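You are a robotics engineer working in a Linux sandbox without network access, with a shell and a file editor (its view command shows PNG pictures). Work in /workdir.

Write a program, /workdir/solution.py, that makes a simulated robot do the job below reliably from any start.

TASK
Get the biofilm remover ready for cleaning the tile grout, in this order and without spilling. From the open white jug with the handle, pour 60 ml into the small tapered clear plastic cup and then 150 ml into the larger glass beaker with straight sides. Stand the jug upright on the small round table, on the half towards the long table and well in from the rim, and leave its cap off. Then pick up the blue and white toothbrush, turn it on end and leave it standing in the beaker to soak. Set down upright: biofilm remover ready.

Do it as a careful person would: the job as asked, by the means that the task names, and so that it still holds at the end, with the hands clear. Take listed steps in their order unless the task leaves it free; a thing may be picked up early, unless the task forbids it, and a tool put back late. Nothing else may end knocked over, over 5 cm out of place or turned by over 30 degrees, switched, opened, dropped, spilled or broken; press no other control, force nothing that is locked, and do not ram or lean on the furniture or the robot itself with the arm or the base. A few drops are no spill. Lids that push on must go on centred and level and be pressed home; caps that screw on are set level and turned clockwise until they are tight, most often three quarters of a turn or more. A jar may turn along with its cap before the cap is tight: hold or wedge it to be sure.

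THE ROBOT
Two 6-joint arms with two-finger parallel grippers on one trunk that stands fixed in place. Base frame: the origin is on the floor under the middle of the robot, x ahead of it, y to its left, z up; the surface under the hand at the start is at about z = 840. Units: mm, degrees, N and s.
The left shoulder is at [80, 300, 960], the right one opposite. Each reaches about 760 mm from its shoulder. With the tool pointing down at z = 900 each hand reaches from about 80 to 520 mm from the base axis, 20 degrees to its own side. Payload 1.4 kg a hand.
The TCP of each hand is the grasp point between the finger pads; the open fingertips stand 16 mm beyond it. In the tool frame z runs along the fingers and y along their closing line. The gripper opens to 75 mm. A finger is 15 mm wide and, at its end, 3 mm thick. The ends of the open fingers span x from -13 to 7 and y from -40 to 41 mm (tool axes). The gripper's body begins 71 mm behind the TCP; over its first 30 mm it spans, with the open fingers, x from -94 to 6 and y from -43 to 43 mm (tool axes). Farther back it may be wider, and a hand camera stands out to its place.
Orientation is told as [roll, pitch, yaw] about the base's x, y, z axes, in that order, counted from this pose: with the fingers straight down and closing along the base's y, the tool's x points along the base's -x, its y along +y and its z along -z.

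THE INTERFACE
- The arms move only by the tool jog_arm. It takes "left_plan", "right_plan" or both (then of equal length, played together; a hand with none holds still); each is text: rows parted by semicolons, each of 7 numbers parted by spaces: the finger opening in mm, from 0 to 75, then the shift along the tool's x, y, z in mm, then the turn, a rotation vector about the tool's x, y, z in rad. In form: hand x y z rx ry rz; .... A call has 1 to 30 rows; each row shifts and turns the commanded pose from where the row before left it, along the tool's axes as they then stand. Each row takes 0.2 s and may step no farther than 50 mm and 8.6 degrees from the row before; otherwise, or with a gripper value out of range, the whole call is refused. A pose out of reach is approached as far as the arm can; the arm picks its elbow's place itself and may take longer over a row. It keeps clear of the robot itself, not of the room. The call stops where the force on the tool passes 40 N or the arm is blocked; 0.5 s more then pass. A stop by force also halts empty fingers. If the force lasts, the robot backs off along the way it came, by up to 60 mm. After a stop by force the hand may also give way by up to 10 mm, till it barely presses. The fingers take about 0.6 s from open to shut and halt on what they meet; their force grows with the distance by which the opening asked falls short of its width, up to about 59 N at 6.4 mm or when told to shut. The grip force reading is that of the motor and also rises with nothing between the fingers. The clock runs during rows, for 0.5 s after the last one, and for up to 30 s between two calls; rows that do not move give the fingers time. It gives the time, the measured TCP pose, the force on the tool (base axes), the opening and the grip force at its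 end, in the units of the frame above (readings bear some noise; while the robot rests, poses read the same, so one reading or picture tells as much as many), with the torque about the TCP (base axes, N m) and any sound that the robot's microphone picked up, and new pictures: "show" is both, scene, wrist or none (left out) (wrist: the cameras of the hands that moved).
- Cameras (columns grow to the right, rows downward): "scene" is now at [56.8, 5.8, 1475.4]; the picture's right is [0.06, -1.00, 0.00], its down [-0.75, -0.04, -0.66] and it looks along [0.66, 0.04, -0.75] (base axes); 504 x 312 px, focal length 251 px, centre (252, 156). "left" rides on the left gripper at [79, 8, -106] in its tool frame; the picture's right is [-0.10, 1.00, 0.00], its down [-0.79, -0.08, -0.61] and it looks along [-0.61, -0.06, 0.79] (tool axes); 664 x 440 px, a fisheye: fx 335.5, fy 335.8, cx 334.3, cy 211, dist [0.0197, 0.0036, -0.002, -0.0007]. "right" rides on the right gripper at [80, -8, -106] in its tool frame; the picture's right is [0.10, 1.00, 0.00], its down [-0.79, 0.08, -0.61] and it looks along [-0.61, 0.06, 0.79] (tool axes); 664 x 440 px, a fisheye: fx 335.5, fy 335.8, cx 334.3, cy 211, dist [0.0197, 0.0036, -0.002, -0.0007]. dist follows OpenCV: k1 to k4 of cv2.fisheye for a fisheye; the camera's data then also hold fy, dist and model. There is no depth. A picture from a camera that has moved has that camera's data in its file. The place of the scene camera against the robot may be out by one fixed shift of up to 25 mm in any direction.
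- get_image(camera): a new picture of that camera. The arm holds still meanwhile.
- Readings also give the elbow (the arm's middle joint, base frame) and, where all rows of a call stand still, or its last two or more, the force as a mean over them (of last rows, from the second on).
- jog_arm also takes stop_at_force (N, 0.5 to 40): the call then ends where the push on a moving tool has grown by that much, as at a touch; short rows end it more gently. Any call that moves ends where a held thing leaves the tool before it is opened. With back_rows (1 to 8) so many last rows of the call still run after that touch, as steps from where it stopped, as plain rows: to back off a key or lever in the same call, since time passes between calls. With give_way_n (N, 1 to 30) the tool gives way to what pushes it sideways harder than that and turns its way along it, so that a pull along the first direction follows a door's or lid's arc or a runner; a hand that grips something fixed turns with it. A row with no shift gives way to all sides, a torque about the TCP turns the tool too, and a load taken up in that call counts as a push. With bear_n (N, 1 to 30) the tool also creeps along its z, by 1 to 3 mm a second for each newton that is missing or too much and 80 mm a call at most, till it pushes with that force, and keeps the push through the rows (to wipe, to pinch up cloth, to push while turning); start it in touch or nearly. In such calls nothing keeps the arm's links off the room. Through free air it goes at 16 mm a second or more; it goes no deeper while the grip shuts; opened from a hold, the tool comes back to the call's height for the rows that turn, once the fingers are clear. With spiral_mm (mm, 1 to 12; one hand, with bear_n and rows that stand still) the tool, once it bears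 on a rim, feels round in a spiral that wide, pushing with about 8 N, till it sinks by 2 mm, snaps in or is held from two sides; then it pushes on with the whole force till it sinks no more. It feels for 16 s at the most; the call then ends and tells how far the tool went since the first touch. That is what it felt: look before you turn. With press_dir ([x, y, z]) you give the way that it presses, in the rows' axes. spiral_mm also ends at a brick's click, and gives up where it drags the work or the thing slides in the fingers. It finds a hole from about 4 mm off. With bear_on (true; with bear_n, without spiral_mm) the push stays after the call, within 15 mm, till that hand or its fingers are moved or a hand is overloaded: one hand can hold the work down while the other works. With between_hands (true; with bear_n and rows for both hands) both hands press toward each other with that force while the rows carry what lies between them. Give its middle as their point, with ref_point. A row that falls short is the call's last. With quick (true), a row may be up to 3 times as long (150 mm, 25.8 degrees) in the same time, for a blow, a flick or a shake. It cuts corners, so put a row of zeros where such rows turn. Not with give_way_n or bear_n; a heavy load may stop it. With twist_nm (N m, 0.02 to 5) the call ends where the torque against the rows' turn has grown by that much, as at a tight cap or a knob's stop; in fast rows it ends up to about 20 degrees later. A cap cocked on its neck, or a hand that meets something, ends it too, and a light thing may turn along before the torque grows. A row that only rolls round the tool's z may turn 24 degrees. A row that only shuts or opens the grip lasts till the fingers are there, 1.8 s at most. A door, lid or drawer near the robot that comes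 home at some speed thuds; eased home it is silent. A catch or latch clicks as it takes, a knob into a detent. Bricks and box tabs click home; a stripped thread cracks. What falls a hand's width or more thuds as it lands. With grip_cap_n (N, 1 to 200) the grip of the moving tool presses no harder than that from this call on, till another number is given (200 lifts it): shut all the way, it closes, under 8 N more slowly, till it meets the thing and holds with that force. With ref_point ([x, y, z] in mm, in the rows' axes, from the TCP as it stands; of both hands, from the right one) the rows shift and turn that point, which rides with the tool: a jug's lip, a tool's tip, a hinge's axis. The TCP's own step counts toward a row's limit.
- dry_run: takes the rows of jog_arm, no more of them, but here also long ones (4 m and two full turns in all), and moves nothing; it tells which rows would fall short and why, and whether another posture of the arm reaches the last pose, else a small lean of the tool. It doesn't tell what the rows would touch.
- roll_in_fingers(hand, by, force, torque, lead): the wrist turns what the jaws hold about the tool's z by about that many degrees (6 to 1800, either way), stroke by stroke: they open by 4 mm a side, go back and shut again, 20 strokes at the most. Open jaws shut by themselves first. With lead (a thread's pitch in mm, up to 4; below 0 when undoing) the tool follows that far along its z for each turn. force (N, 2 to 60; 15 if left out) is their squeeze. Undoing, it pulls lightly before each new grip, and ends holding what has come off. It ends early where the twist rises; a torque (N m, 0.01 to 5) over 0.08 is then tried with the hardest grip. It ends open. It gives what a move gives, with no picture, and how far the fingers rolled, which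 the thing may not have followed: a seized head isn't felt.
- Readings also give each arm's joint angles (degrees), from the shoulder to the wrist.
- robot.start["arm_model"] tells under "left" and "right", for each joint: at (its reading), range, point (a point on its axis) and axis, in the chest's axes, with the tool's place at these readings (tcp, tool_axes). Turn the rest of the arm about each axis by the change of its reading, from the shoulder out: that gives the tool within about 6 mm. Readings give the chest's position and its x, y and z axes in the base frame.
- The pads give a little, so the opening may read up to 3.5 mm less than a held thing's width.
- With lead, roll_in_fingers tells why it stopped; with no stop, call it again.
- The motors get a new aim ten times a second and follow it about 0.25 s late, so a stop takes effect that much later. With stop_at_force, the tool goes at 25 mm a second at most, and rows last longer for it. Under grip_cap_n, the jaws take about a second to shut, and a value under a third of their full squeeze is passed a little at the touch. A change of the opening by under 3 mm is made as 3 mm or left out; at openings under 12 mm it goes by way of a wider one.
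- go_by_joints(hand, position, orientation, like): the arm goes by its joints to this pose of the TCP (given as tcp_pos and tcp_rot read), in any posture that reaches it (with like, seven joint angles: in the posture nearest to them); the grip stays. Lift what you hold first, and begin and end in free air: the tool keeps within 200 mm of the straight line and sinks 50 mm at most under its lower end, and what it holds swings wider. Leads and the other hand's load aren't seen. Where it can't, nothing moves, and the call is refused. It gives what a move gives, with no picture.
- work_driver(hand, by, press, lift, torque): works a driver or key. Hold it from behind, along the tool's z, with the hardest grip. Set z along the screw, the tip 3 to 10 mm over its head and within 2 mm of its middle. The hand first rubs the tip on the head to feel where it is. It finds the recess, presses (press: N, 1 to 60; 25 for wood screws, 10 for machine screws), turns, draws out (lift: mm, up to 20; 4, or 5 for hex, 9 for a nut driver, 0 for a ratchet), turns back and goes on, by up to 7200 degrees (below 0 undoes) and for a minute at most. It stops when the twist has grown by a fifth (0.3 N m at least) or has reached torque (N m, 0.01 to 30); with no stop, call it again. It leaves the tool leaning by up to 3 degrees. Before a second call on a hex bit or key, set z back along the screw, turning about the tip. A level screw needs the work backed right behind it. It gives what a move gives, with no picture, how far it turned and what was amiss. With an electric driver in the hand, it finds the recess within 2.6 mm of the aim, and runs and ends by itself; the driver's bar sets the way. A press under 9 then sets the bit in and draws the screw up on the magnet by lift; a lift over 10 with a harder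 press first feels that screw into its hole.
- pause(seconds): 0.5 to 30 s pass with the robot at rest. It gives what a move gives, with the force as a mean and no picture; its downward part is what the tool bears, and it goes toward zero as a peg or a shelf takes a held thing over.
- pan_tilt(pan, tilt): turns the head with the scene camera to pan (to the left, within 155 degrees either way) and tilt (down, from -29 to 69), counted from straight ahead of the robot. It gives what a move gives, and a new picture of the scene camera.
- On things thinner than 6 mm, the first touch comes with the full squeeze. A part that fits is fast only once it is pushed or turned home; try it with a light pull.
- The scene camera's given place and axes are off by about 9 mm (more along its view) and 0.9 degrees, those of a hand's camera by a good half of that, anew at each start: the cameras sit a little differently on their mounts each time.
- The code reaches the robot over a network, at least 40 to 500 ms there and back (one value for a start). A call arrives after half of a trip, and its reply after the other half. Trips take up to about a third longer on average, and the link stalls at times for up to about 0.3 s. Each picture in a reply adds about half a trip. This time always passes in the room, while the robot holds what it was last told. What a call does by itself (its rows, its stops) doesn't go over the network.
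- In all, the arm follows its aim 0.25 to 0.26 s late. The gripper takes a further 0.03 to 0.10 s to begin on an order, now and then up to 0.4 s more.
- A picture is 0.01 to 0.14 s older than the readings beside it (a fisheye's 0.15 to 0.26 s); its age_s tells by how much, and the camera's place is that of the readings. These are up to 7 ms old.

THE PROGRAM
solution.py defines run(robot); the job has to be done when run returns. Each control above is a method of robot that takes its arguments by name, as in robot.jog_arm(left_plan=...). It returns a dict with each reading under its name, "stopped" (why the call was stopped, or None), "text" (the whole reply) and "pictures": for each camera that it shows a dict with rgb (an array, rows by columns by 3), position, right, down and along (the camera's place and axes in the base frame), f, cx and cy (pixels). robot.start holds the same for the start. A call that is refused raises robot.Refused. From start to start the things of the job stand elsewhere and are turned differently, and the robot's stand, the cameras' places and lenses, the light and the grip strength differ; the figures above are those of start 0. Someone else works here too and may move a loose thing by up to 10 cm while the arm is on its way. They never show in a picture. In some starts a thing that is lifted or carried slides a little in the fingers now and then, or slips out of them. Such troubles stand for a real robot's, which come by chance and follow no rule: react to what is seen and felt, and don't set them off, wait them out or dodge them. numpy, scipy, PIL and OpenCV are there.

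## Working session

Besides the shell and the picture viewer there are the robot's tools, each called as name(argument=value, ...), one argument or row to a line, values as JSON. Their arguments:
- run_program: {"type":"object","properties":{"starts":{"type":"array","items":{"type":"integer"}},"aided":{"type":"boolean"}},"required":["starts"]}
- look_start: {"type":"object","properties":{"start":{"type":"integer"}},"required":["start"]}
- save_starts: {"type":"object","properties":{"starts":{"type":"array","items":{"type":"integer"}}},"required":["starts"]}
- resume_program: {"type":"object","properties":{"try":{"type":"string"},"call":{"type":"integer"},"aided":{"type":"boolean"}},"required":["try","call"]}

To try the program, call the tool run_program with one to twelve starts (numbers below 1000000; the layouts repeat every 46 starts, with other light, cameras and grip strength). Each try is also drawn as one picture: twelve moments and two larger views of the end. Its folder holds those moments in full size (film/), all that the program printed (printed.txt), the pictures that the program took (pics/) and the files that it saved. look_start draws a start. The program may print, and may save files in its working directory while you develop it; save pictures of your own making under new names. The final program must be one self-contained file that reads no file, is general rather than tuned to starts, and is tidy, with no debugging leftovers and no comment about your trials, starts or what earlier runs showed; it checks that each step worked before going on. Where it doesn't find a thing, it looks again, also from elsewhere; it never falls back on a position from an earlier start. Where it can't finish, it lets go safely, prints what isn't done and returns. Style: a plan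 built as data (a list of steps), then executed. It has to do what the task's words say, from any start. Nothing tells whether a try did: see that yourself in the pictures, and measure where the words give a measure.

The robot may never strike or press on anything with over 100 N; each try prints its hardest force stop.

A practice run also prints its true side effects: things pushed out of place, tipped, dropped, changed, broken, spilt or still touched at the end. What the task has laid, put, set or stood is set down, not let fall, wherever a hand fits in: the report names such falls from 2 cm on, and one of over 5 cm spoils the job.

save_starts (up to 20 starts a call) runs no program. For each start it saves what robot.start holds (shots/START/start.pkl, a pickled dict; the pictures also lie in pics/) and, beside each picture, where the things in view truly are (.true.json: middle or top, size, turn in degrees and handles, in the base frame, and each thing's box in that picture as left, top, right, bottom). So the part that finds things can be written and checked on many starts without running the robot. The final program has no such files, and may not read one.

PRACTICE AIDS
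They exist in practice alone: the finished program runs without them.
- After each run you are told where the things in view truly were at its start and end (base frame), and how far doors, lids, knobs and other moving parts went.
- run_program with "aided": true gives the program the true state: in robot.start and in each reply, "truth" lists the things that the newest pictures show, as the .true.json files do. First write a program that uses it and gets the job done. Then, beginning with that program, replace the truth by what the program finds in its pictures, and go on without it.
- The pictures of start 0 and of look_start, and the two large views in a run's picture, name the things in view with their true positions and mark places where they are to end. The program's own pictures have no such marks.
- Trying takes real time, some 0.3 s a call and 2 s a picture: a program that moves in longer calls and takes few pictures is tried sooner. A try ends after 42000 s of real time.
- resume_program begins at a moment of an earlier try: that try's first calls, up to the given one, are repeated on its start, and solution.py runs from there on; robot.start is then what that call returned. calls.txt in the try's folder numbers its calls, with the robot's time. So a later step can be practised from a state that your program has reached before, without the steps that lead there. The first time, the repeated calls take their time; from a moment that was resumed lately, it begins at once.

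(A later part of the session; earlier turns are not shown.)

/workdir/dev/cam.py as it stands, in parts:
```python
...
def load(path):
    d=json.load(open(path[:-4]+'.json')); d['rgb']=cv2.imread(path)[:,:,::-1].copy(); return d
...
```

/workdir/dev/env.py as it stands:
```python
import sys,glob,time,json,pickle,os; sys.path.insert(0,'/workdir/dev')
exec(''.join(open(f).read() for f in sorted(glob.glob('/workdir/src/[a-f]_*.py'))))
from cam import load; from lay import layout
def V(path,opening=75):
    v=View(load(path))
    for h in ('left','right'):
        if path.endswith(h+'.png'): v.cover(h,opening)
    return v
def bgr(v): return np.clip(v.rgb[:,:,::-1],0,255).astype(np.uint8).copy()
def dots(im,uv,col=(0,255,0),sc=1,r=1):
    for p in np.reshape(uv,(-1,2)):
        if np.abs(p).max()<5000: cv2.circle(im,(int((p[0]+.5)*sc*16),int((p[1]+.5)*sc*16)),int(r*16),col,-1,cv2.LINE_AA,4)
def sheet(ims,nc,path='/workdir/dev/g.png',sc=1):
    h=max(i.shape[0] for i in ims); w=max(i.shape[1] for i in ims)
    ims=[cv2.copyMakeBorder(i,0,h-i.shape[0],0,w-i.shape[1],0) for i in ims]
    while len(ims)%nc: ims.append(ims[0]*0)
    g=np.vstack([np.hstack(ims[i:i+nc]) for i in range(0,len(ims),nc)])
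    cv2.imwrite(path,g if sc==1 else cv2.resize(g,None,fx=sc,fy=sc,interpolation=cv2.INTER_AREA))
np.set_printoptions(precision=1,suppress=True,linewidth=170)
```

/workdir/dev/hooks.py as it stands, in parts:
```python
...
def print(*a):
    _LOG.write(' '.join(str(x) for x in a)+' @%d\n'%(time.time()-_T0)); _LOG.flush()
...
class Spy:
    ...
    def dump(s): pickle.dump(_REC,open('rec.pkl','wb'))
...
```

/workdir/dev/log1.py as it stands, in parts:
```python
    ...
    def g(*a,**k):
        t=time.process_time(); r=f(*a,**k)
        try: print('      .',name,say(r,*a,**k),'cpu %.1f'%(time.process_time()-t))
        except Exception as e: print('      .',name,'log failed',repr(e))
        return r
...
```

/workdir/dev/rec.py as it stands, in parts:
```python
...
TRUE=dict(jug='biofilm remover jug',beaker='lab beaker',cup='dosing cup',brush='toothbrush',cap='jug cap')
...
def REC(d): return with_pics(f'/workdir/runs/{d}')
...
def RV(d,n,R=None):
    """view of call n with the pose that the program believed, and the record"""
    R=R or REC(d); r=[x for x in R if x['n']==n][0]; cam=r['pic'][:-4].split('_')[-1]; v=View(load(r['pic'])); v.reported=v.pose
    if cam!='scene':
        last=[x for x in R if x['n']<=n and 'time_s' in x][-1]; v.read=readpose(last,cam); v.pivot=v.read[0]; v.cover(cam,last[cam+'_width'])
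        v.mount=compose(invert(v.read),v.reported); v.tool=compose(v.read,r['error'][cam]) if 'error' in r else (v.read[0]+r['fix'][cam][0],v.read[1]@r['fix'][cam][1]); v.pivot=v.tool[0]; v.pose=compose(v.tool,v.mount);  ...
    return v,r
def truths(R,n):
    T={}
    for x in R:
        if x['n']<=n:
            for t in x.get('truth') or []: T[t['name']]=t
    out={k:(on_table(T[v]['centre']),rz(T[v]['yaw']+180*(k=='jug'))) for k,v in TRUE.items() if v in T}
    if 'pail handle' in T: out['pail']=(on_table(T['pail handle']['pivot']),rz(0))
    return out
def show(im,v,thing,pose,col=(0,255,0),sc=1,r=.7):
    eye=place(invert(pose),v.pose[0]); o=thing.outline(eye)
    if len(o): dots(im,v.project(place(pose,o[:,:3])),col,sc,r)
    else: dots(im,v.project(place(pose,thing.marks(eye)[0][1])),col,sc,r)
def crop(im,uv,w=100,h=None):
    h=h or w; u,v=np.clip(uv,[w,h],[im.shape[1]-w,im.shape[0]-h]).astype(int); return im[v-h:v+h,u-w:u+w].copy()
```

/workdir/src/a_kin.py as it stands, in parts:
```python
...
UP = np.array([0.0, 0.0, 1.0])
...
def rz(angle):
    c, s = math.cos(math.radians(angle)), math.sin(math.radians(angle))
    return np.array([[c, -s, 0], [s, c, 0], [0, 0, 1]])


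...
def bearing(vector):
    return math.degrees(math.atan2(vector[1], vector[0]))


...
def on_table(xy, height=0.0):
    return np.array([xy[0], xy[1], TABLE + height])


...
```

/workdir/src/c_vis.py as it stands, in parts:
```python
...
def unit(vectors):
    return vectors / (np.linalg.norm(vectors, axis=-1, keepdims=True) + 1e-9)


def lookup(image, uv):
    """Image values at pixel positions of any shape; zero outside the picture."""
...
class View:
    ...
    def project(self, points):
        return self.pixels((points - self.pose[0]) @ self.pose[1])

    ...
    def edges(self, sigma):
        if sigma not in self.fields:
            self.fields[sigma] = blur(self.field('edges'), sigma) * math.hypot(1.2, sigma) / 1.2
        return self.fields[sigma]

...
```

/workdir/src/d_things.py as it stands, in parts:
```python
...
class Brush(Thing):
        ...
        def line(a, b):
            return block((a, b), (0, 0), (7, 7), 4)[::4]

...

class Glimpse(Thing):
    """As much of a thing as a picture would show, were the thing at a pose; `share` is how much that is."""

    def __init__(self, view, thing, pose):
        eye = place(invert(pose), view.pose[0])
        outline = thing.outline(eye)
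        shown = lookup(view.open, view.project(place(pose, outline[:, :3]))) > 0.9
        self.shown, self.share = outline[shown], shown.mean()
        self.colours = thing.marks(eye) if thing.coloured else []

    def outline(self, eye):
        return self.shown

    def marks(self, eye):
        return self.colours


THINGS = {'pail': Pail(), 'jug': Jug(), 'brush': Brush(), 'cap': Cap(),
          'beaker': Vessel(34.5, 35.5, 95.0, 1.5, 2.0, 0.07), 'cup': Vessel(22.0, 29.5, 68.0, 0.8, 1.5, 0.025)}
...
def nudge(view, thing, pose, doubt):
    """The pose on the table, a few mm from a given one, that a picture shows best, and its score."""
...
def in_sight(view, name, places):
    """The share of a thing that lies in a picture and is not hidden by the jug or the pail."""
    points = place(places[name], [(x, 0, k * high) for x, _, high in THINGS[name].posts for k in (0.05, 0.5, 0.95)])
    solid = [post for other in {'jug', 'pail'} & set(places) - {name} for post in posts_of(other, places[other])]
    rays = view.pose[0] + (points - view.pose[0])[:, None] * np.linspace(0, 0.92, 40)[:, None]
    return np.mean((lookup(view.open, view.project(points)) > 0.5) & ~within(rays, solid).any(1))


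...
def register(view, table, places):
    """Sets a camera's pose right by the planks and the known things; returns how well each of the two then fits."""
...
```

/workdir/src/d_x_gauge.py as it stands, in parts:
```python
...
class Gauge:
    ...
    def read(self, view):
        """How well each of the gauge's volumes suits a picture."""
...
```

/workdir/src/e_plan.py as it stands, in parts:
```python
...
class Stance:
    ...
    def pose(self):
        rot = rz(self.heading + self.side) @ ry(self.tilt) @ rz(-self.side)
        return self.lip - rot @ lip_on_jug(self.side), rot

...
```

```bash
cd /workdir && cat > dev/t_pail.py <<'E'
exec(open('/workdir/dev/rec.py').read())
for d in sys.argv[1:]:
    R=REC(d)
    for r in R:
        if 'pic' in r and 'look' in r['stack'] and r['table'] is not None and 'cup' in r['places']:
            v,_=RV(d,r['n'],R); T=truths(R,r['n']); P={k:T[k] for k in r['places'] if k in T}
            if in_sight(v,'pail',P)<.6: continue
            flat,val=register(v,r['table'],{k:p for k,p in P.items() if k!='pail'})
            if not(flat and val>.8): continue
            p,s=nudge(v,THINGS['pail'],P['pail'],6.0); g=Glimpse(v,THINGS['pail'],P['pail']); p2,s2=nudge(v,g,P['pail'],6.0)
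            w=rz(bearing(P['pail'][0]-v.pose[0])); m=r['places']; me=(m['pail'][0]-T['pail'][0])-np.mean([m[k][0]-T[k][0] for k in('cup','beaker')],0)
            print(d[1:],r['n'],r['pic'][-9:-4],r['stack'][-4][:6].ljust(6),'share %.2f'%g.share,'nudge %.2f'%s,((p[0]-P['pail'][0])@w)[:2],'glimpse %.2f'%s2,((p2[0]-P['pail'][0])@w)[:2],'map err',me[:2],flush=True)
E
python3 - <<'E'
import re
s=open('/workdir/src/d_things.py').read()
print(s[s.index('class Glimpse'):][:50])
E
timeout 500 python3 dev/t_pail.py 026_start8 026_start5 026_start19 026_start26 025_start2 025_start31
```

```text
class Glimpse(Thing):
    """As much of a thing as
26_start8 59 right see    share 0.70 nudge 0.42 [-0.8  4.1] glimpse 0.39 [-0.5  3.9] map err [16.4 -3.5]
26_start8 64 right see    share 0.62 nudge 0.46 [-3.  -0.4] glimpse 0.44 [-3.  -0.4] map err [16.4 -3.5]
26_start8 80 _left g      share 0.90 nudge 0.56 [3.7 0.9] glimpse 0.34 [3.8 0.6] map err [15.4 -3.2]
26_start8 95 right see    share 0.71 nudge 0.47 [-0.6  3.1] glimpse 0.45 [-0.5  3. ] map err [11.2 27.4]
26_start8 120 _left g      share 0.87 nudge 0.52 [3.4 1.4] glimpse 0.32 [3.2 1.3] map err [14.1 -5.7]
26_start8 122 _left g      share 0.89 nudge 0.55 [-8.  15.8] glimpse 0.32 [-9.6 15.5] map err [12.7 26.3]
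26_start8 137 right see    share 0.67 nudge 0.52 [4.3 6.1] glimpse 0.46 [4.2 6.3] map err [-9.   6.5]
26_start8 147 right see    share 0.64 nudge 0.51 [1.7 3.2] glimpse 0.49 [1.9 3.2] map err [ 20.4 -13.8]
26_start5 26 _left g      share 0.94 nudge 0.57 [ 0.8 -3.3] glimpse 0.32 [ 1.  -3.2] map err [12.5 -6.2]
26_start5 120 right survey share 0.59 nudge 0.39 [-5.4 -4.5] glimpse 0.39 [-5.8 -5.1] map err [-123.5   43.9]Traceback (most recent call last):
  File "/workdir/dev/t_pail.py", line 7, in <module>
    if in_sight(v,'pail',P)<.6: continue
       ~~~~~~~~^^^^^^^^^^^^
  File "<string>", line 792, in in_sight
KeyError: 'pail'
```

```bash
cd /workdir && cat > dev/t_pail2.py <<'E'
exec(open('/workdir/dev/rec.py').read())
for d in sys.argv[1:]:
    R=REC(d); last=None; print(d,end=' ')
    for r in R:
        if 'places' in r and 'cup' in r['places'] and 'beaker' in r['places'] and 'pail' in r['places']:
            T=truths(R,r['n']); m=r['places']
            if 'pail' not in T: continue
            me=((m['pail'][0]-T['pail'][0])-np.mean([m[k][0]-T[k][0] for k in('cup','beaker')],0))[:2].round().astype(int)
            if last is None or np.abs(me-last).max()>2: print('%d:%s'%(r['n'],tuple(map(int,me))),end=' '); last=me
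    print()
E
python3 dev/t_pail2.py $(cd runs; ls -d 025_* 026_*); grep -n "pail" runs/026_start8/log.txt | head -12 | cut -c1-120; python3 - <<'E'
import pickle
R=pickle.load(open('/workdir/runs/026_start8/rec.pkl','rb'))
for r in R[:30]:
    for t in r.get('truth') or []:
        if 'pail' in t['name']: print(r['n'],t)
E
```

```text
025_start12 11:(29, -10) 13:(31, -7) 48:(21, -14) 52:(-2, -7) 61:(-6, -5) 67:(-10, -5) 88:(5, -5) 105:(15, -7) 107:(5, -5) 122:(1, -3) 137:(8, -4) 151:(2, -4) 164:(6, 0) 179:(2, -1) 193:(7, 2) 200:(2, -2) 214:(7, 2) 236:(16, -5) 238:(13, -6) 253:(11, 0) 269:(15, -6) 274:(11, -6) 279:(7, 1) 285:(19, -12) 290:(14, -14) 
025_start19 11:(-15, -7) 29:(-7, -4) 33:(-13, -3) 57:(9, -12) 58:(13, -14) 59:(-7, -7) 61:(-3, -14) 106:(6, -3) 118:(12, -6) 
025_start2 11:(27, -16) 13:(22, -12) 25:(16, -11) 38:(13, -8) 51:(10, -8) 80:(0, -7) 86:(-3, -5) 112:(-2, -9) 176:(2, -9) 186:(-1, -5) 
025_start26 11:(18, -6) 13:(7, -5) 25:(2, -4) 43:(-1, -4) 83:(16, -7) 85:(6, -6) 99:(2, -5) 113:(4, -1) 145:(0, -4) 188:(1, 2) 
025_start31 11:(4, -3) 68:(7, 0) 103:(2, 0) 156:(5, 0) 190:(4, -3) 249:(-20, -8) 253:(-21, -4) 259:(-14, -8) 262:(-10, -9) 264:(-9, -13) 265:(-13, 0) 268:(-16, 5) 273:(-13, 20) 275:(-13, 37) 321:(-18, 53) 322:(-22, 60) 323:(-23, 283) 324:(-32, 288) 325:(-86, 309) 326:(-72, 304) 333:(-30, 634) 
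025_start8 11:(15, -6) 108:(12, -6) 
026_start1 11:(3, -4) 25:(-2, -7) 52:(1, 0) 92:(19, 160) 93:(-16, 184) 94:(-19, 187) 95:(-38, 210) 97:(-41, 214) 118:(-44, 211) 129:(43, 449) 146:(39, 448) 174:(21, 182) 193:(-27, 204) 195:(-65, 233) 197:(-7, 230) 208:(-10, 233) 
026_start12 11:(20, -4) 28:(10, -3) 32:(0, 0) 44:(21, -8) 61:(20, -11) 63:(1, -7) 65:(-3, -5) 72:(-34, 17) 84:(-1, -3) 86:(-1, 0) 139:(-61, 35) 143:(-64, 30) 145:(-71, 33) 147:(-3246, 67) 166:(-3238, 62) 185:(-3242, 57) 214:(-3278, 41) 218:(-3265, 34) 220:(-3257, 29) 228:(-3259, 25) 231:(-3249, 32) 232:(-3242, 37) 233:(-3235, 39) 
026_start19 11:(11, -3) 27:(3, -5) 31:(-1, -5) 34:(-14, -5) 47:(-17, -4) 161:(-15, 0) 163:(-11, -11) 169:(-11, -6) 192:(-8, -1) 
026_start26 11:(18, -3) 25:(13, -3) 53:(7, 2) 164:(14, -8) 179:(14, -17) 252:(13, -13) 256:(17, -8) 275:(11, -3) 285:(6, -4) 
026_start5 11:(13, -6) 27:(5, -6) 43:(-9, 2) 86:(-7, 6) 87:(7, 25) 88:(4, 27) 90:(7, 25) 111:(6, 28) 119:(-124, 44) 
026_start8 11:(14, -4) 81:(11, 27) 96:(15, 27) 104:(14, -5) 121:(13, 26) 123:(-12, 4) 128:(-9, 6) 138:(-16, 10) 146:(20, -14) 148:(20, -9) 
9:      . search pail 0.75 err [15.8 -0.1]  cpu 0.3 @13
10:      . find pail True err [15.8 -0.1]  cpu 0.3 @13
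225:      . nudge pail 0.44 moved [ 6.7 -1.2] err [10.7  4.1]  cpu 0.0 @401
237:      . search pail 0.69 err [16.9  1. ]  cpu 0.3 @415
238:      . find pail True err [16.9  1. ]  cpu 0.3 @415
249:      . nudge pail 0.21 moved [-2.7  4.1] err [14.2  5.1]  cpu 0.0 @435
310:      . nudge pail 0.37 moved [ 2.7 10.9] err [ 6.7 13.7]  cpu 0.0 @557
349:      . nudge pail 0.51 moved [-12.4   4.6] err [-8.4  7.4]  cpu 0.0 @619
360:      . search pail 0.75 err [15.1 -4.1]  cpu 0.2 @636
361:      . find pail True err [15.1 -4.1]  cpu 0.3 @636
378:      . nudge pail 0.55 moved [11.  -9.4] err [ 26.  -13.5]  cpu 0.0 @668
392:      . nudge pail 0.42 moved [-0.6  6.9] err [21.  -2.8]  cpu 0.0 @698
1 {'name': 'pail handle', 'centre': [756.0, -342.0, 912.0], 'handles': [[745.0, -353.0, 901.0]], 'moves': 'turns', 'axis': [-0.71, 0.71, 0.0], 'pivot': [823.0, -275.0, 980.0], 'now': -0.0, 'shut_open': [0.0, 251.0]}
1 {'name': 'tablet pail', 'centre': [823.0, -275.0, 930.0], 'size': [221.0, 215.0, 180.0], 'yaw': 135.0, 'tilt': 0, 'foot_top_z': [840.0, 1020.0]}
1 {'name': 'pail lid', 'centre': [823.0, -275.0, 1015.0], 'size': [219.0, 216.0, 22.0], 'yaw': 135.0, 'tilt': 0, 'foot_top_z': [1004.0, 1026.0]}
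2 {'name': 'pail handle', 'centre': [756.0, -342.0, 912.0], 'handles': [[745.0, -353.0, 901.0]], 'moves': 'turns', 'axis': [-0.71, 0.71, 0.0], 'pivot': [823.0, -275.0, 980.0], 'now': -0.0, 'shut_open': [0.0, 251.0]}
2 {'name': 'tablet pail', 'centre': [823.0, -275.0, 930.0], 'size': [221.0, 215.0, 180.0], 'yaw': 135.0, 'tilt': 0, 'foot_top_z': [840.0, 1020.0]}
2 {'name': 'pail lid', 'centre': [823.0, -275.0, 1015.0], 'size': [219.0, 216.0, 22.0], 'yaw': 135.0, 'tilt': 0, 'foot_top_z': [1004.0, 1026.0]}
3 {'name': 'pail handle', 'centre': [756.0, -342.0, 912.0], 'handles': [[745.0, -353.0, 901.0]], 'moves': 'turns', 'axis': [-0.71, 0.71, 0.0], 'pivot': [823.0, -275.0, 980.0], 'now': -0.0, 'shut_open': [0.0, 251.0]}
6 {'name': 'pail lid', 'centre': [823.0, -275.0, 1015.0], 'size': [219.0, 216.0, 22.0], 'yaw': 135.0, 'tilt': 0, 'foot_top_z': [1004.0, 1026.0]}
6 {'name': 'tablet pail', 'centre': [823.0, -275.0, 930.0], 'size': [221.0, 215.0, 180.0], 'yaw': 135.0, 'tilt': 0, 'foot_top_z': [840.0, 1020.0]}
7 {'name': 'pail lid', 'centre': [823.0, -275.0, 1015.0], 'size': [219.0, 216.0, 22.0], 'yaw': 135.0, 'tilt': 0, 'foot_top_z': [1004.0, 1026.0]}
7 {'name': 'tablet pail', 'centre': [823.0, -275.0, 930.0], 'size': [221.0, 215.0, 180.0], 'yaw': 135.0, 'tilt': 0, 'foot_top_z': [840.0, 1020.0]}
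8 {'name': 'pail lid', 'centre': [823.0, -275.0, 1015.0], 'size': [219.0, 216.0, 22.0], 'yaw': 135.0, 'tilt': 0, 'foot_top_z': [1004.0, 1026.0]}
8 {'name': 'pail handle', 'centre': [756.0, -342.0, 912.0], 'handles': [[745.0, -353.0, 901.0]], 'moves': 'turns', 'axis': [-0.71, 0.71, 0.0], 'pivot': [823.0, -275.0, 980.0], 'now': -0.0, 'shut_open': [0.0, 251.0]}
9 {'name': 'pail lid', 'centre': [823.0, -275.0, 1015.0], 'size': [219.0, 216.0, 22.0], 'yaw': 135.0, 'tilt': 0, 'foot_top_z': [1004.0, 1026.0]}
9 {'name': 'pail handle', 'centre': [756.0, -342.0, 912.0], 'handles': [[745.0, -353.0, 901.0]], 'moves': 'turns', 'axis': [-0.71, 0.71, 0.0], 'pivot': [823.0, -275.0, 980.0], 'now': -0.0, 'shut_open': [0.0, 251.0]}
11 {'name': 'pail handle', 'centre': [756.0, -342.0, 912.0], 'handles': [[745.0, -353.0, 901.0]], 'moves': 'turns', 'axis': [-0.71, 0.71, 0.0], 'pivot': [823.0, -275.0, 980.0], 'now': -0.0, 'shut_open': [0.0, 251.0]}
11 {'name': 'pail lid', 'centre': [823.0, -275.0, 1015.0], 'size': [219.0, 216.0, 22.0], 'yaw': 135.0, 'tilt': 0, 'foot_top_z': [1004.0, 1026.0]}
11 {'name': 'tablet pail', 'centre': [823.0, -275.0, 930.0], 'size': [221.0, 215.0, 180.0], 'yaw': 135.0, 'tilt': 0, 'foot_top_z': [840.0, 1020.0]}
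12 {'name': 'pail handle', 'centre': [756.0, -342.0, 912.0], 'handles': [[745.0, -353.0, 901.0]], 'moves': 'turns', 'axis': [-0.71, 0.71, 0.0], 'pivot': [823.0, -275.0, 980.0], 'now': -0.0, 'shut_open': [0.0, 251.0]}
12 {'name': 'pail lid', 'centre': [823.0, -275.0, 1015.0], 'size': [219.0, 216.0, 22.0], 'yaw': 135.0, 'tilt': 0, 'foot_top_z': [1004.0, 1026.0]}
12 {'name': 'tablet pail', 'centre': [823.0, -275.0, 930.0], 'size': [221.0, 215.0, 180.0], 'yaw': 135.0, 'tilt': 0, 'foot_top_z': [840.0, 1020.0]}
13 {'name': 'pail lid', 'centre': [823.0, -275.0, 1015.0], 'size': [219.0, 216.0, 22.0], 'yaw': 135.0, 'tilt': 0, 'foot_top_z': [1004.0, 1026.0]}
13 {'name': 'pail handle', 'centre': [756.0, -342.0, 912.0], 'handles': [[745.0, -353.0, 901.0]], 'moves': 'turns', 'axis': [-0.71, 0.71, 0.0], 'pivot': [823.0, -275.0, 980.0], 'now': -0.0, 'shut_open': [0.0, 251.0]}
13 {'name': 'tablet pail', 'centre': [823.0, -275.0, 930.0], 'size': [221.0, 215.0, 180.0], 'yaw': 135.0, 'tilt': 0, 'foot_top_z': [840.0, 1020.0]}
14 {'name': 'pail lid', 'centre': [823.0, -275.0, 1015.0], 'size': [219.0, 216.0, 22.0], 'yaw': 135.0, 'tilt': 0, 'foot_top_z': [1004.0, 1026.0]}
14 {'name': 'pail handle', 'centre': [756.0, -342.0, 912.0], 'handles': [[745.0, -353.0, 901.0]], 'moves': 'turns', 'axis': [-0.71, 0.71, 0.0], 'pivot': [823.0, -275.0, 980.0], 'now': -0.0, 'shut_open': [0.0, 251.0]}
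14 {'name': 'tablet pail', 'centre': [823.0, -275.0, 930.0], 'size': [221.0, 215.0, 180.0], 'yaw': 135.0, 'tilt': 0, 'foot_top_z': [840.0, 1020.0]}
15 {'name': 'pail lid', 'centre': [823.0, -275.0, 1015.0], 'size': [219.0, 216.0, 22.0], 'yaw': 135.0, 'tilt': 0, 'foot_top_z': [1004.0, 1026.0]}
15 {'name': 'pail handle', 'centre': [756.0, -342.0, 912.0], 'handles': [[745.0, -353.0, 901.0]], 'moves': 'turns', 'axis': [-0.71, 0.71, 0.0], 'pivot': [823.0, -275.0, 980.0], 'now': -0.0, 'shut_open': [0.0, 251.0]}
15 {'name': 'tablet pail', 'centre': [823.0, -275.0, 930.0], 'size': [221.0, 215.0, 180.0], 'yaw': 135.0, 'tilt': 0, 'foot_top_z': [840.0, 1020.0]}
16 {'name': 'pail lid', 'centre': [823.0, -275.0, 1015.0], 'size': [219.0, 216.0, 22.0], 'yaw': 135.0, 'tilt': 0, 'foot_top_z': [1004.0, 1026.0]}
16 {'name': 'pail handle', 'centre': [756.0, -342.0, 912.0], 'handles': [[745.0, -353.0, 901.0]], 'moves': 'turns', 'axis': [-0.71, 0.71, 0.0], 'pivot': [823.0, -275.0, 980.0], 'now': -0.0, 'shut_open': [0.0, 251.0]}
16 {'name': 'tablet pail', 'centre': [823.0, -275.0, 930.0], 'size': [221.0, 215.0, 180.0], 'yaw': 135.0, 'tilt': 0, 'foot_top_z': [840.0, 1020.0]}
17 {'name': 'pail lid', 'centre': [823.0, -275.0, 1015.0], 'size': [219.0, 216.0, 22.0], 'yaw': 135.0, 'tilt': 0, 'foot_top_z': [1004.0, 1026.0]}
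17 {'name': 'pail handle', 'centre': [756.0, -342.0, 912.0], 'handles': [[745.0, -353.0, 901.0]], 'moves': 'turns', 'axis': [-0.71, 0.71, 0.0], 'pivot': [823.0, -275.0, 980.0], 'now': -0.0, 'shut_open': [0.0, 251.0]}
17 {'name': 'tablet pail', 'centre': [823.0, -275.0, 930.0], 'size': [221.0, 215.0, 180.0], 'yaw': 135.0, 'tilt': 0, 'foot_top_z': [840.0, 1020.0]}
18 {'name': 'pail lid', 'centre': [823.0, -275.0, 1015.0], 'size': [219.0, 216.0, 22.0], 'yaw': 135.0, 'tilt': 0, 'foot_top_z': [1004.0, 1026.0]}
18 {'name': 'pail handle', 'centre': [756.0, -342.0, 912.0], 'handles': [[745.0, -353.0, 901.0]], 'moves': 'turns', 'axis': [-0.71, 0.71, 0.0], 'pivot': [823.0, -275.0, 980.0], 'now': -0.0, 'shut_open': [0.0, 251.0]}
18 {'name': 'tablet pail', 'centre': [823.0, -275.0, 930.0], 'size': [221.0, 215.0, 180.0], 'yaw': 135.0, 'tilt': 0, 'foot_top_z': [840.0, 1020.0]}
19 {'name': 'pail lid', 'centre': [823.0, -275.0, 1015.0], 'size': [219.0, 216.0, 22.0], 'yaw': 135.0, 'tilt': 0, 'foot_top_z': [1004.0, 1026.0]}
19 {'name': 'pail handle', 'centre': [756.0, -342.0, 912.0], 'handles': [[745.0, -353.0, 901.0]], 'moves': 'turns', 'axis': [-0.71, 0.71, 0.0], 'pivot': [823.0, -275.0, 980.0], 'now': -0.0, 'shut_open': [0.0, 251.0]}
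19 {'name': 'tablet pail', 'centre': [823.0, -275.0, 930.0], 'size': [221.0, 215.0, 180.0], 'yaw': 135.0, 'tilt': 0, 'foot_top_z': [840.0, 1020.0]}
20 {'name': 'pail lid', 'centre': [823.0, -275.0, 1015.0], 'size': [219.0, 216.0, 22.0], 'yaw': 135.0, 'tilt': 0, 'foot_top_z': [1004.0, 1026.0]}
20 {'name': 'pail handle', 'centre': [756.0, -342.0, 912.0], 'handles': [[745.0, -353.0, 901.0]], 'moves': 'turns', 'axis': [-0.71, 0.71, 0.0], 'pivot': [823.0, -275.0, 980.0], 'now': -0.0, 'shut_open': [0.0, 251.0]}
20 {'name': 'tablet pail', 'centre': [823.0, -275.0, 930.0], 'size': [221.0, 215.0, 180.0], 'yaw': 135.0, 'tilt': 0, 'foot_top_z': [840.0, 1020.0]}
21 {'name': 'pail lid', 'centre': [823.0, -275.0, 1015.0], 'size': [219.0, 216.0, 22.0], 'yaw': 135.0, 'tilt': 0, 'foot_top_z': [1004.0, 1026.0]}
21 {'name': 'pail handle', 'centre': [756.0, -342.0, 912.0], 'handles': [[745.0, -353.0, 901.0]], 'moves': 'turns', 'axis': [-0.71, 0.71, 0.0], 'pivot': [823.0, -275.0, 980.0], 'now': -0.0, 'shut_open': [0.0, 251.0]}
21 {'name': 'tablet pail', 'centre': [823.0, -275.0, 930.0], 'size': [221.0, 215.0, 180.0], 'yaw': 135.0, 'tilt': 0, 'foot_top_z': [840.0, 1020.0]}
22 {'name': 'pail lid', 'centre': [823.0, -275.0, 1015.0], 'size': [219.0, 216.0, 22.0], 'yaw': 135.0, 'tilt': 0, 'foot_top_z': [1004.0, 1026.0]}
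22 {'name': 'pail handle', 'centre': [756.0, -342.0, 912.0], 'handles': [[745.0, -353.0, 901.0]], 'moves': 'turns', 'axis': [-0.71, 0.71, 0.0], 'pivot': [823.0, -275.0, 980.0], 'now': -0.0, 'shut_open': [0.0, 251.0]}
22 {'name': 'tablet pail', 'centre': [823.0, -275.0, 930.0], 'size': [221.0, 215.0, 180.0], 'yaw': 135.0, 'tilt': 0, 'foot_top_z': [840.0, 1020.0]}
23 {'name': 'pail lid', 'centre': [823.0, -275.0, 1015.0], 'size': [219.0, 216.0, 22.0], 'yaw': 135.0, 'tilt': 0, 'foot_top_z': [1004.0, 1026.0]}
23 {'name': 'pail handle', 'centre': [756.0, -342.0, 912.0], 'handles': [[745.0, -353.0, 901.0]], 'moves': 'turns', 'axis': [-0.71, 0.71, 0.0], 'pivot': [823.0, -275.0, 980.0], 'now': -0.0, 'shut_open': [0.0, 251.0]}
23 {'name': 'tablet pail', 'centre': [823.0, -275.0, 930.0], 'size': [221.0, 215.0, 180.0], 'yaw': 135.0, 'tilt': 0, 'foot_top_z': [840.0, 1020.0]}
24 {'name': 'pail lid', 'centre': [823.0, -275.0, 1015.0], 'size': [219.0, 216.0, 22.0], 'yaw': 135.0, 'tilt': 0, 'foot_top_z': [1004.0, 1026.0]}
24 {'name': 'pail handle', 'centre': [756.0, -342.0, 912.0], 'handles': [[745.0, -353.0, 901.0]], 'moves': 'turns', 'axis': [-0.71, 0.71, 0.0], 'pivot': [823.0, -275.0, 980.0], 'now': -0.0, 'shut_open': [0.0, 251.0]}
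24 {'name': 'tablet pail', 'centre': [823.0, -275.0, 930.0], 'size': [221.0, 215.0, 180.0], 'yaw': 135.0, 'tilt': 0, 'foot_top_z': [840.0, 1020.0]}
25 {'name': 'pail handle', 'centre': [756.0, -342.0, 912.0], 'handles': [[745.0, -353.0, 901.0]], 'moves': 'turns', 'axis': [-0.71, 0.71, 0.0], 'pivot': [823.0, -275.0, 980.0], 'now': -0.0, 'shut_open': [0.0, 251.0]}
25 {'name': 'pail lid', 'centre': [823.0, -275.0, 1015.0], 'size': [219.0, 216.0, 22.0], 'yaw': 135.0, 'tilt': 0, 'foot_top_z': [1004.0, 1026.0]}
25 {'name': 'tablet pail', 'centre': [823.0, -275.0, 930.0], 'size': [221.0, 215.0, 180.0], 'yaw': 135.0, 'tilt': 0, 'foot_top_z': [840.0, 1020.0]}
26 {'name': 'pail handle', 'centre': [756.0, -342.0, 912.0], 'handles': [[745.0, -353.0, 901.0]], 'moves': 'turns', 'axis': [-0.71, 0.71, 0.0], 'pivot': [823.0, -275.0, 980.0], 'now': -0.0, 'shut_open': [0.0, 251.0]}
26 {'name': 'pail lid', 'centre': [823.0, -275.0, 1015.0], 'size': [219.0, 216.0, 22.0], 'yaw': 135.0, 'tilt': 0, 'foot_top_z': [1004.0, 1026.0]}
26 {'name': 'tablet pail', 'centre': [823.0, -275.0, 930.0], 'size': [221.0, 215.0, 180.0], 'yaw': 135.0, 'tilt': 0, 'foot_top_z': [840.0, 1020.0]}
27 {'name': 'pail lid', 'centre': [823.0, -275.0, 1015.0], 'size': [219.0, 216.0, 22.0], 'yaw': 135.0, 'tilt': 0, 'foot_top_z': [1004.0, 1026.0]}
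27 {'name': 'pail handle', 'centre': [756.0, -342.0, 912.0], 'handles': [[745.0, -353.0, 901.0]], 'moves': 'turns', 'axis': [-0.71, 0.71, 0.0], 'pivot': [823.0, -275.0, 980.0], 'now': -0.0, 'shut_open': [0.0, 251.0]}
27 {'name': 'tablet pail', 'centre': [823.0, -275.0, 930.0], 'size': [221.0, 215.0, 180.0], 'yaw': 135.0, 'tilt': 0, 'foot_top_z': [840.0, 1020.0]}
28 {'name': 'pail lid', 'centre': [823.0, -275.0, 1015.0], 'size': [219.0, 216.0, 22.0], 'yaw': 135.0, 'tilt': 0, 'foot_top_z': [1004.0, 1026.0]}
28 {'name': 'pail handle', 'centre': [756.0, -342.0, 912.0], 'handles': [[745.0, -353.0, 901.0]], 'moves': 'turns', 'axis': [-0.71, 0.71, 0.0], 'pivot': [823.0, -275.0, 980.0], 'now': -0.0, 'shut_open': [0.0, 251.0]}
28 {'name': 'tablet pail', 'centre': [823.0, -275.0, 930.0], 'size': [221.0, 215.0, 180.0], 'yaw': 135.0, 'tilt': 0, 'foot_top_z': [840.0, 1020.0]}
29 {'name': 'pail lid', 'centre': [823.0, -275.0, 1015.0], 'size': [219.0, 216.0, 22.0], 'yaw': 135.0, 'tilt': 0, 'foot_top_z': [1004.0, 1026.0]}
29 {'name': 'pail handle', 'centre': [756.0, -342.0, 912.0], 'handles': [[745.0, -353.0, 901.0]], 'moves': 'turns', 'axis': [-0.71, 0.71, 0.0], 'pivot': [823.0, -275.0, 980.0], 'now': -0.0, 'shut_open': [0.0, 251.0]}
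29 {'name': 'tablet pail', 'centre': [823.0, -275.0, 930.0], 'size': [221.0, 215.0, 180.0], 'yaw': 135.0, 'tilt': 0, 'foot_top_z': [840.0, 1020.0]}
30 {'name': 'pail handle', 'centre': [756.0, -342.0, 912.0], 'handles': [[745.0, -353.0, 901.0]], 'moves': 'turns', 'axis': [-0.71, 0.71, 0.0], 'pivot': [823.0, -275.0, 980.0], 'now': -0.0, 'shut_open': [0.0, 251.0]}
30 {'name': 'pail lid', 'centre': [823.0, -275.0, 1015.0], 'size': [219.0, 216.0, 22.0], 'yaw': 135.0, 'tilt': 0, 'foot_top_z': [1004.0, 1026.0]}
30 {'name': 'tablet pail', 'centre': [823.0, -275.0, 930.0], 'size': [221.0, 215.0, 180.0], 'yaw': 135.0, 'tilt': 0, 'foot_top_z': [840.0, 1020.0]}
```

```bash
cd /workdir && cat > dev/t_pail3.py <<'E'
exec(open('/workdir/dev/rec.py').read())
VS=[]
for d in sys.argv[1:]:
    R=REC(d); c=0
    for r in R:
        if 'pic' in r and r['table'] is not None and r['n']<85 and ('look' in r['stack']):
            v,_=RV(d,r['n'],R); T=truths(R,r['n'])
            if 'pail' not in T or 'brush' not in T: continue
            P={k:T[k] for k in T if k!='jug' or 'jug' in r['places']}
            if Glimpse(v,THINGS['pail'],P['pail']).share<.4: continue
            flat,val=register(v,r['table'],{k:p for k,p in P.items() if k!='pail'})
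            if flat and val>.9: v.fields={}; VS.append((d,r['n'],r['pic'],v.pose,P,r['stack'][-4])); c+=1
            if c>4: break
for st in range(0,24):
    v=V(f'/workdir/shots/{st}/pics/000_scene.png'); th={t['name']:t for t in json.load(open(f'/workdir/shots/{st}/pics/000_scene.true.json'))['things']}
    P={k:(on_table(th[n]['centre']),rz(th[n]['yaw']+180*(k=='jug'))) for k,n in {**TRUE,'pail':'tablet pail'}.items() if n in th}
    if len(P)<6: continue
    flat,val=register(v,(P['beaker'][0]+[72,-228,0],rz(45)),{k:p for k,p in P.items() if k!='pail'})
    if flat and val>.9: VS.append((st,0,f'/workdir/shots/{st}/pics/000_scene.png',v.pose,P,'scene'))
pickle.dump(VS,open('/tmp/pailviews.pkl','wb')); print(len(VS),[x[-1] for x in VS])
E
timeout 550 python3 dev/t_pail3.py $(cd runs; ls -d 025_* 026_*)
cat > dev/t_pail4.py <<'E'
exec(open('/workdir/dev/rec.py').read())
VS=pickle.load(open('/tmp/pailviews.pkl','rb'))
class Ring(Thing):
    def __init__(s,o): s.o=o
    def outline(s,eye): return s.o
rs=np.arange(84,116,1.); zs=np.r_[np.arange(-4,12,1.),np.arange(120,196,1.)]; M=np.zeros((2,2,len(zs),len(rs))); N=np.zeros(2); ims=[]
for d,n,pic,pose,P,tag in VS[::2]:
    v=V(pic); v.pose=pose; eye=pose[0]-P['pail'][0]; k=int(tag=='scene'); N[k]+=1
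    a=np.radians(bearing(eye)+np.r_[np.linspace(-65,65,25),np.linspace(125,235,25)]); w=np.c_[np.cos(a),np.sin(a),0*a]; t=np.c_[-np.sin(a),np.cos(a),0*a]
    pts=P['pail'][0]+rs[None,:,None,None]*w+zs[:,None,None,None]*UP; uv=v.project(pts); way=unit(v.project(pts+t)-uv); e=lookup(v.edges(1.0),uv)
    s=e[...,0]*(way[...,1]**2-way[...,0]**2)-e[...,1]*2*way[...,0]*way[...,1]; M[k,0]+=s[...,:25].mean(-1); M[k,1]+=s[...,25:].mean(-1)
for k in (0,1):
    for j in (0,1):
        A=M[k,j]/N[k]; im=cv2.applyColorMap(cv2.resize(np.clip(A[::-1]*330,0,255).astype(np.uint8),None,fx=8,fy=8,interpolation=0),cv2.COLORMAP_INFERNO)
        for z in (0,132,156,170,180,186): y=int((len(zs)-.5-np.argmin(abs(zs-z)))*8); cv2.line(im,(0,y),(20,y),(0,255,0)); cv2.putText(im,str(z),(22,y+4),0,.4,(0,255,0))
        for r in (90,100,110): x=int((r-84+.5)*8); cv2.line(im,(x,0),(x,im.shape[0]),(0,120,0))
        ims.append(im)
x=[x for x in VS if x[-1]!='scene'][3]; v=V(x[2]); v.pose=x[3]; im=bgr(v); show(im,v,THINGS['pail'],x[4]['pail']); c=v.project(x[4]['pail'][0]+90*UP)
ims.append(cv2.resize(crop(im,c,110,130),None,fx=2,fy=2))
h=ims[0].shape[0]; cv2.imwrite('/workdir/dev/g.png',np.hstack([cv2.copyMakeBorder(i,0,h-i.shape[0],0,4,0) for i in ims]))
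E
python3 dev/t_pail4.py
```

```text
71 ['survey', 'survey', 'see', 'see', 'see', 'survey', 'survey', 'see', 'prepare', 'prepare', 'survey', 'survey', 'see', 'see', 'see', 'survey', 'survey', 'see', 'see', 'see', 'survey', 'survey', 'see', 'see', 'see', 'survey', 'survey', 'see', 'see', 'see', 'survey', 'survey', 'see', 'see', 'see', 'survey', 'survey', 'see', 'survey', 'survey', 'survey', 'survey', 'see', 'g', 'survey', 'survey', 'see', 'see', 'see', 'survey', 'survey', 'see', 'g', 'survey', 'survey', 'see', 'see', 'see', 'scene', 'scene', 'scene', 'scene', 'scene', 'scene', 'scene', 'scene', 'scene', 'scene', 'scene', 'scene', 'scene']
```

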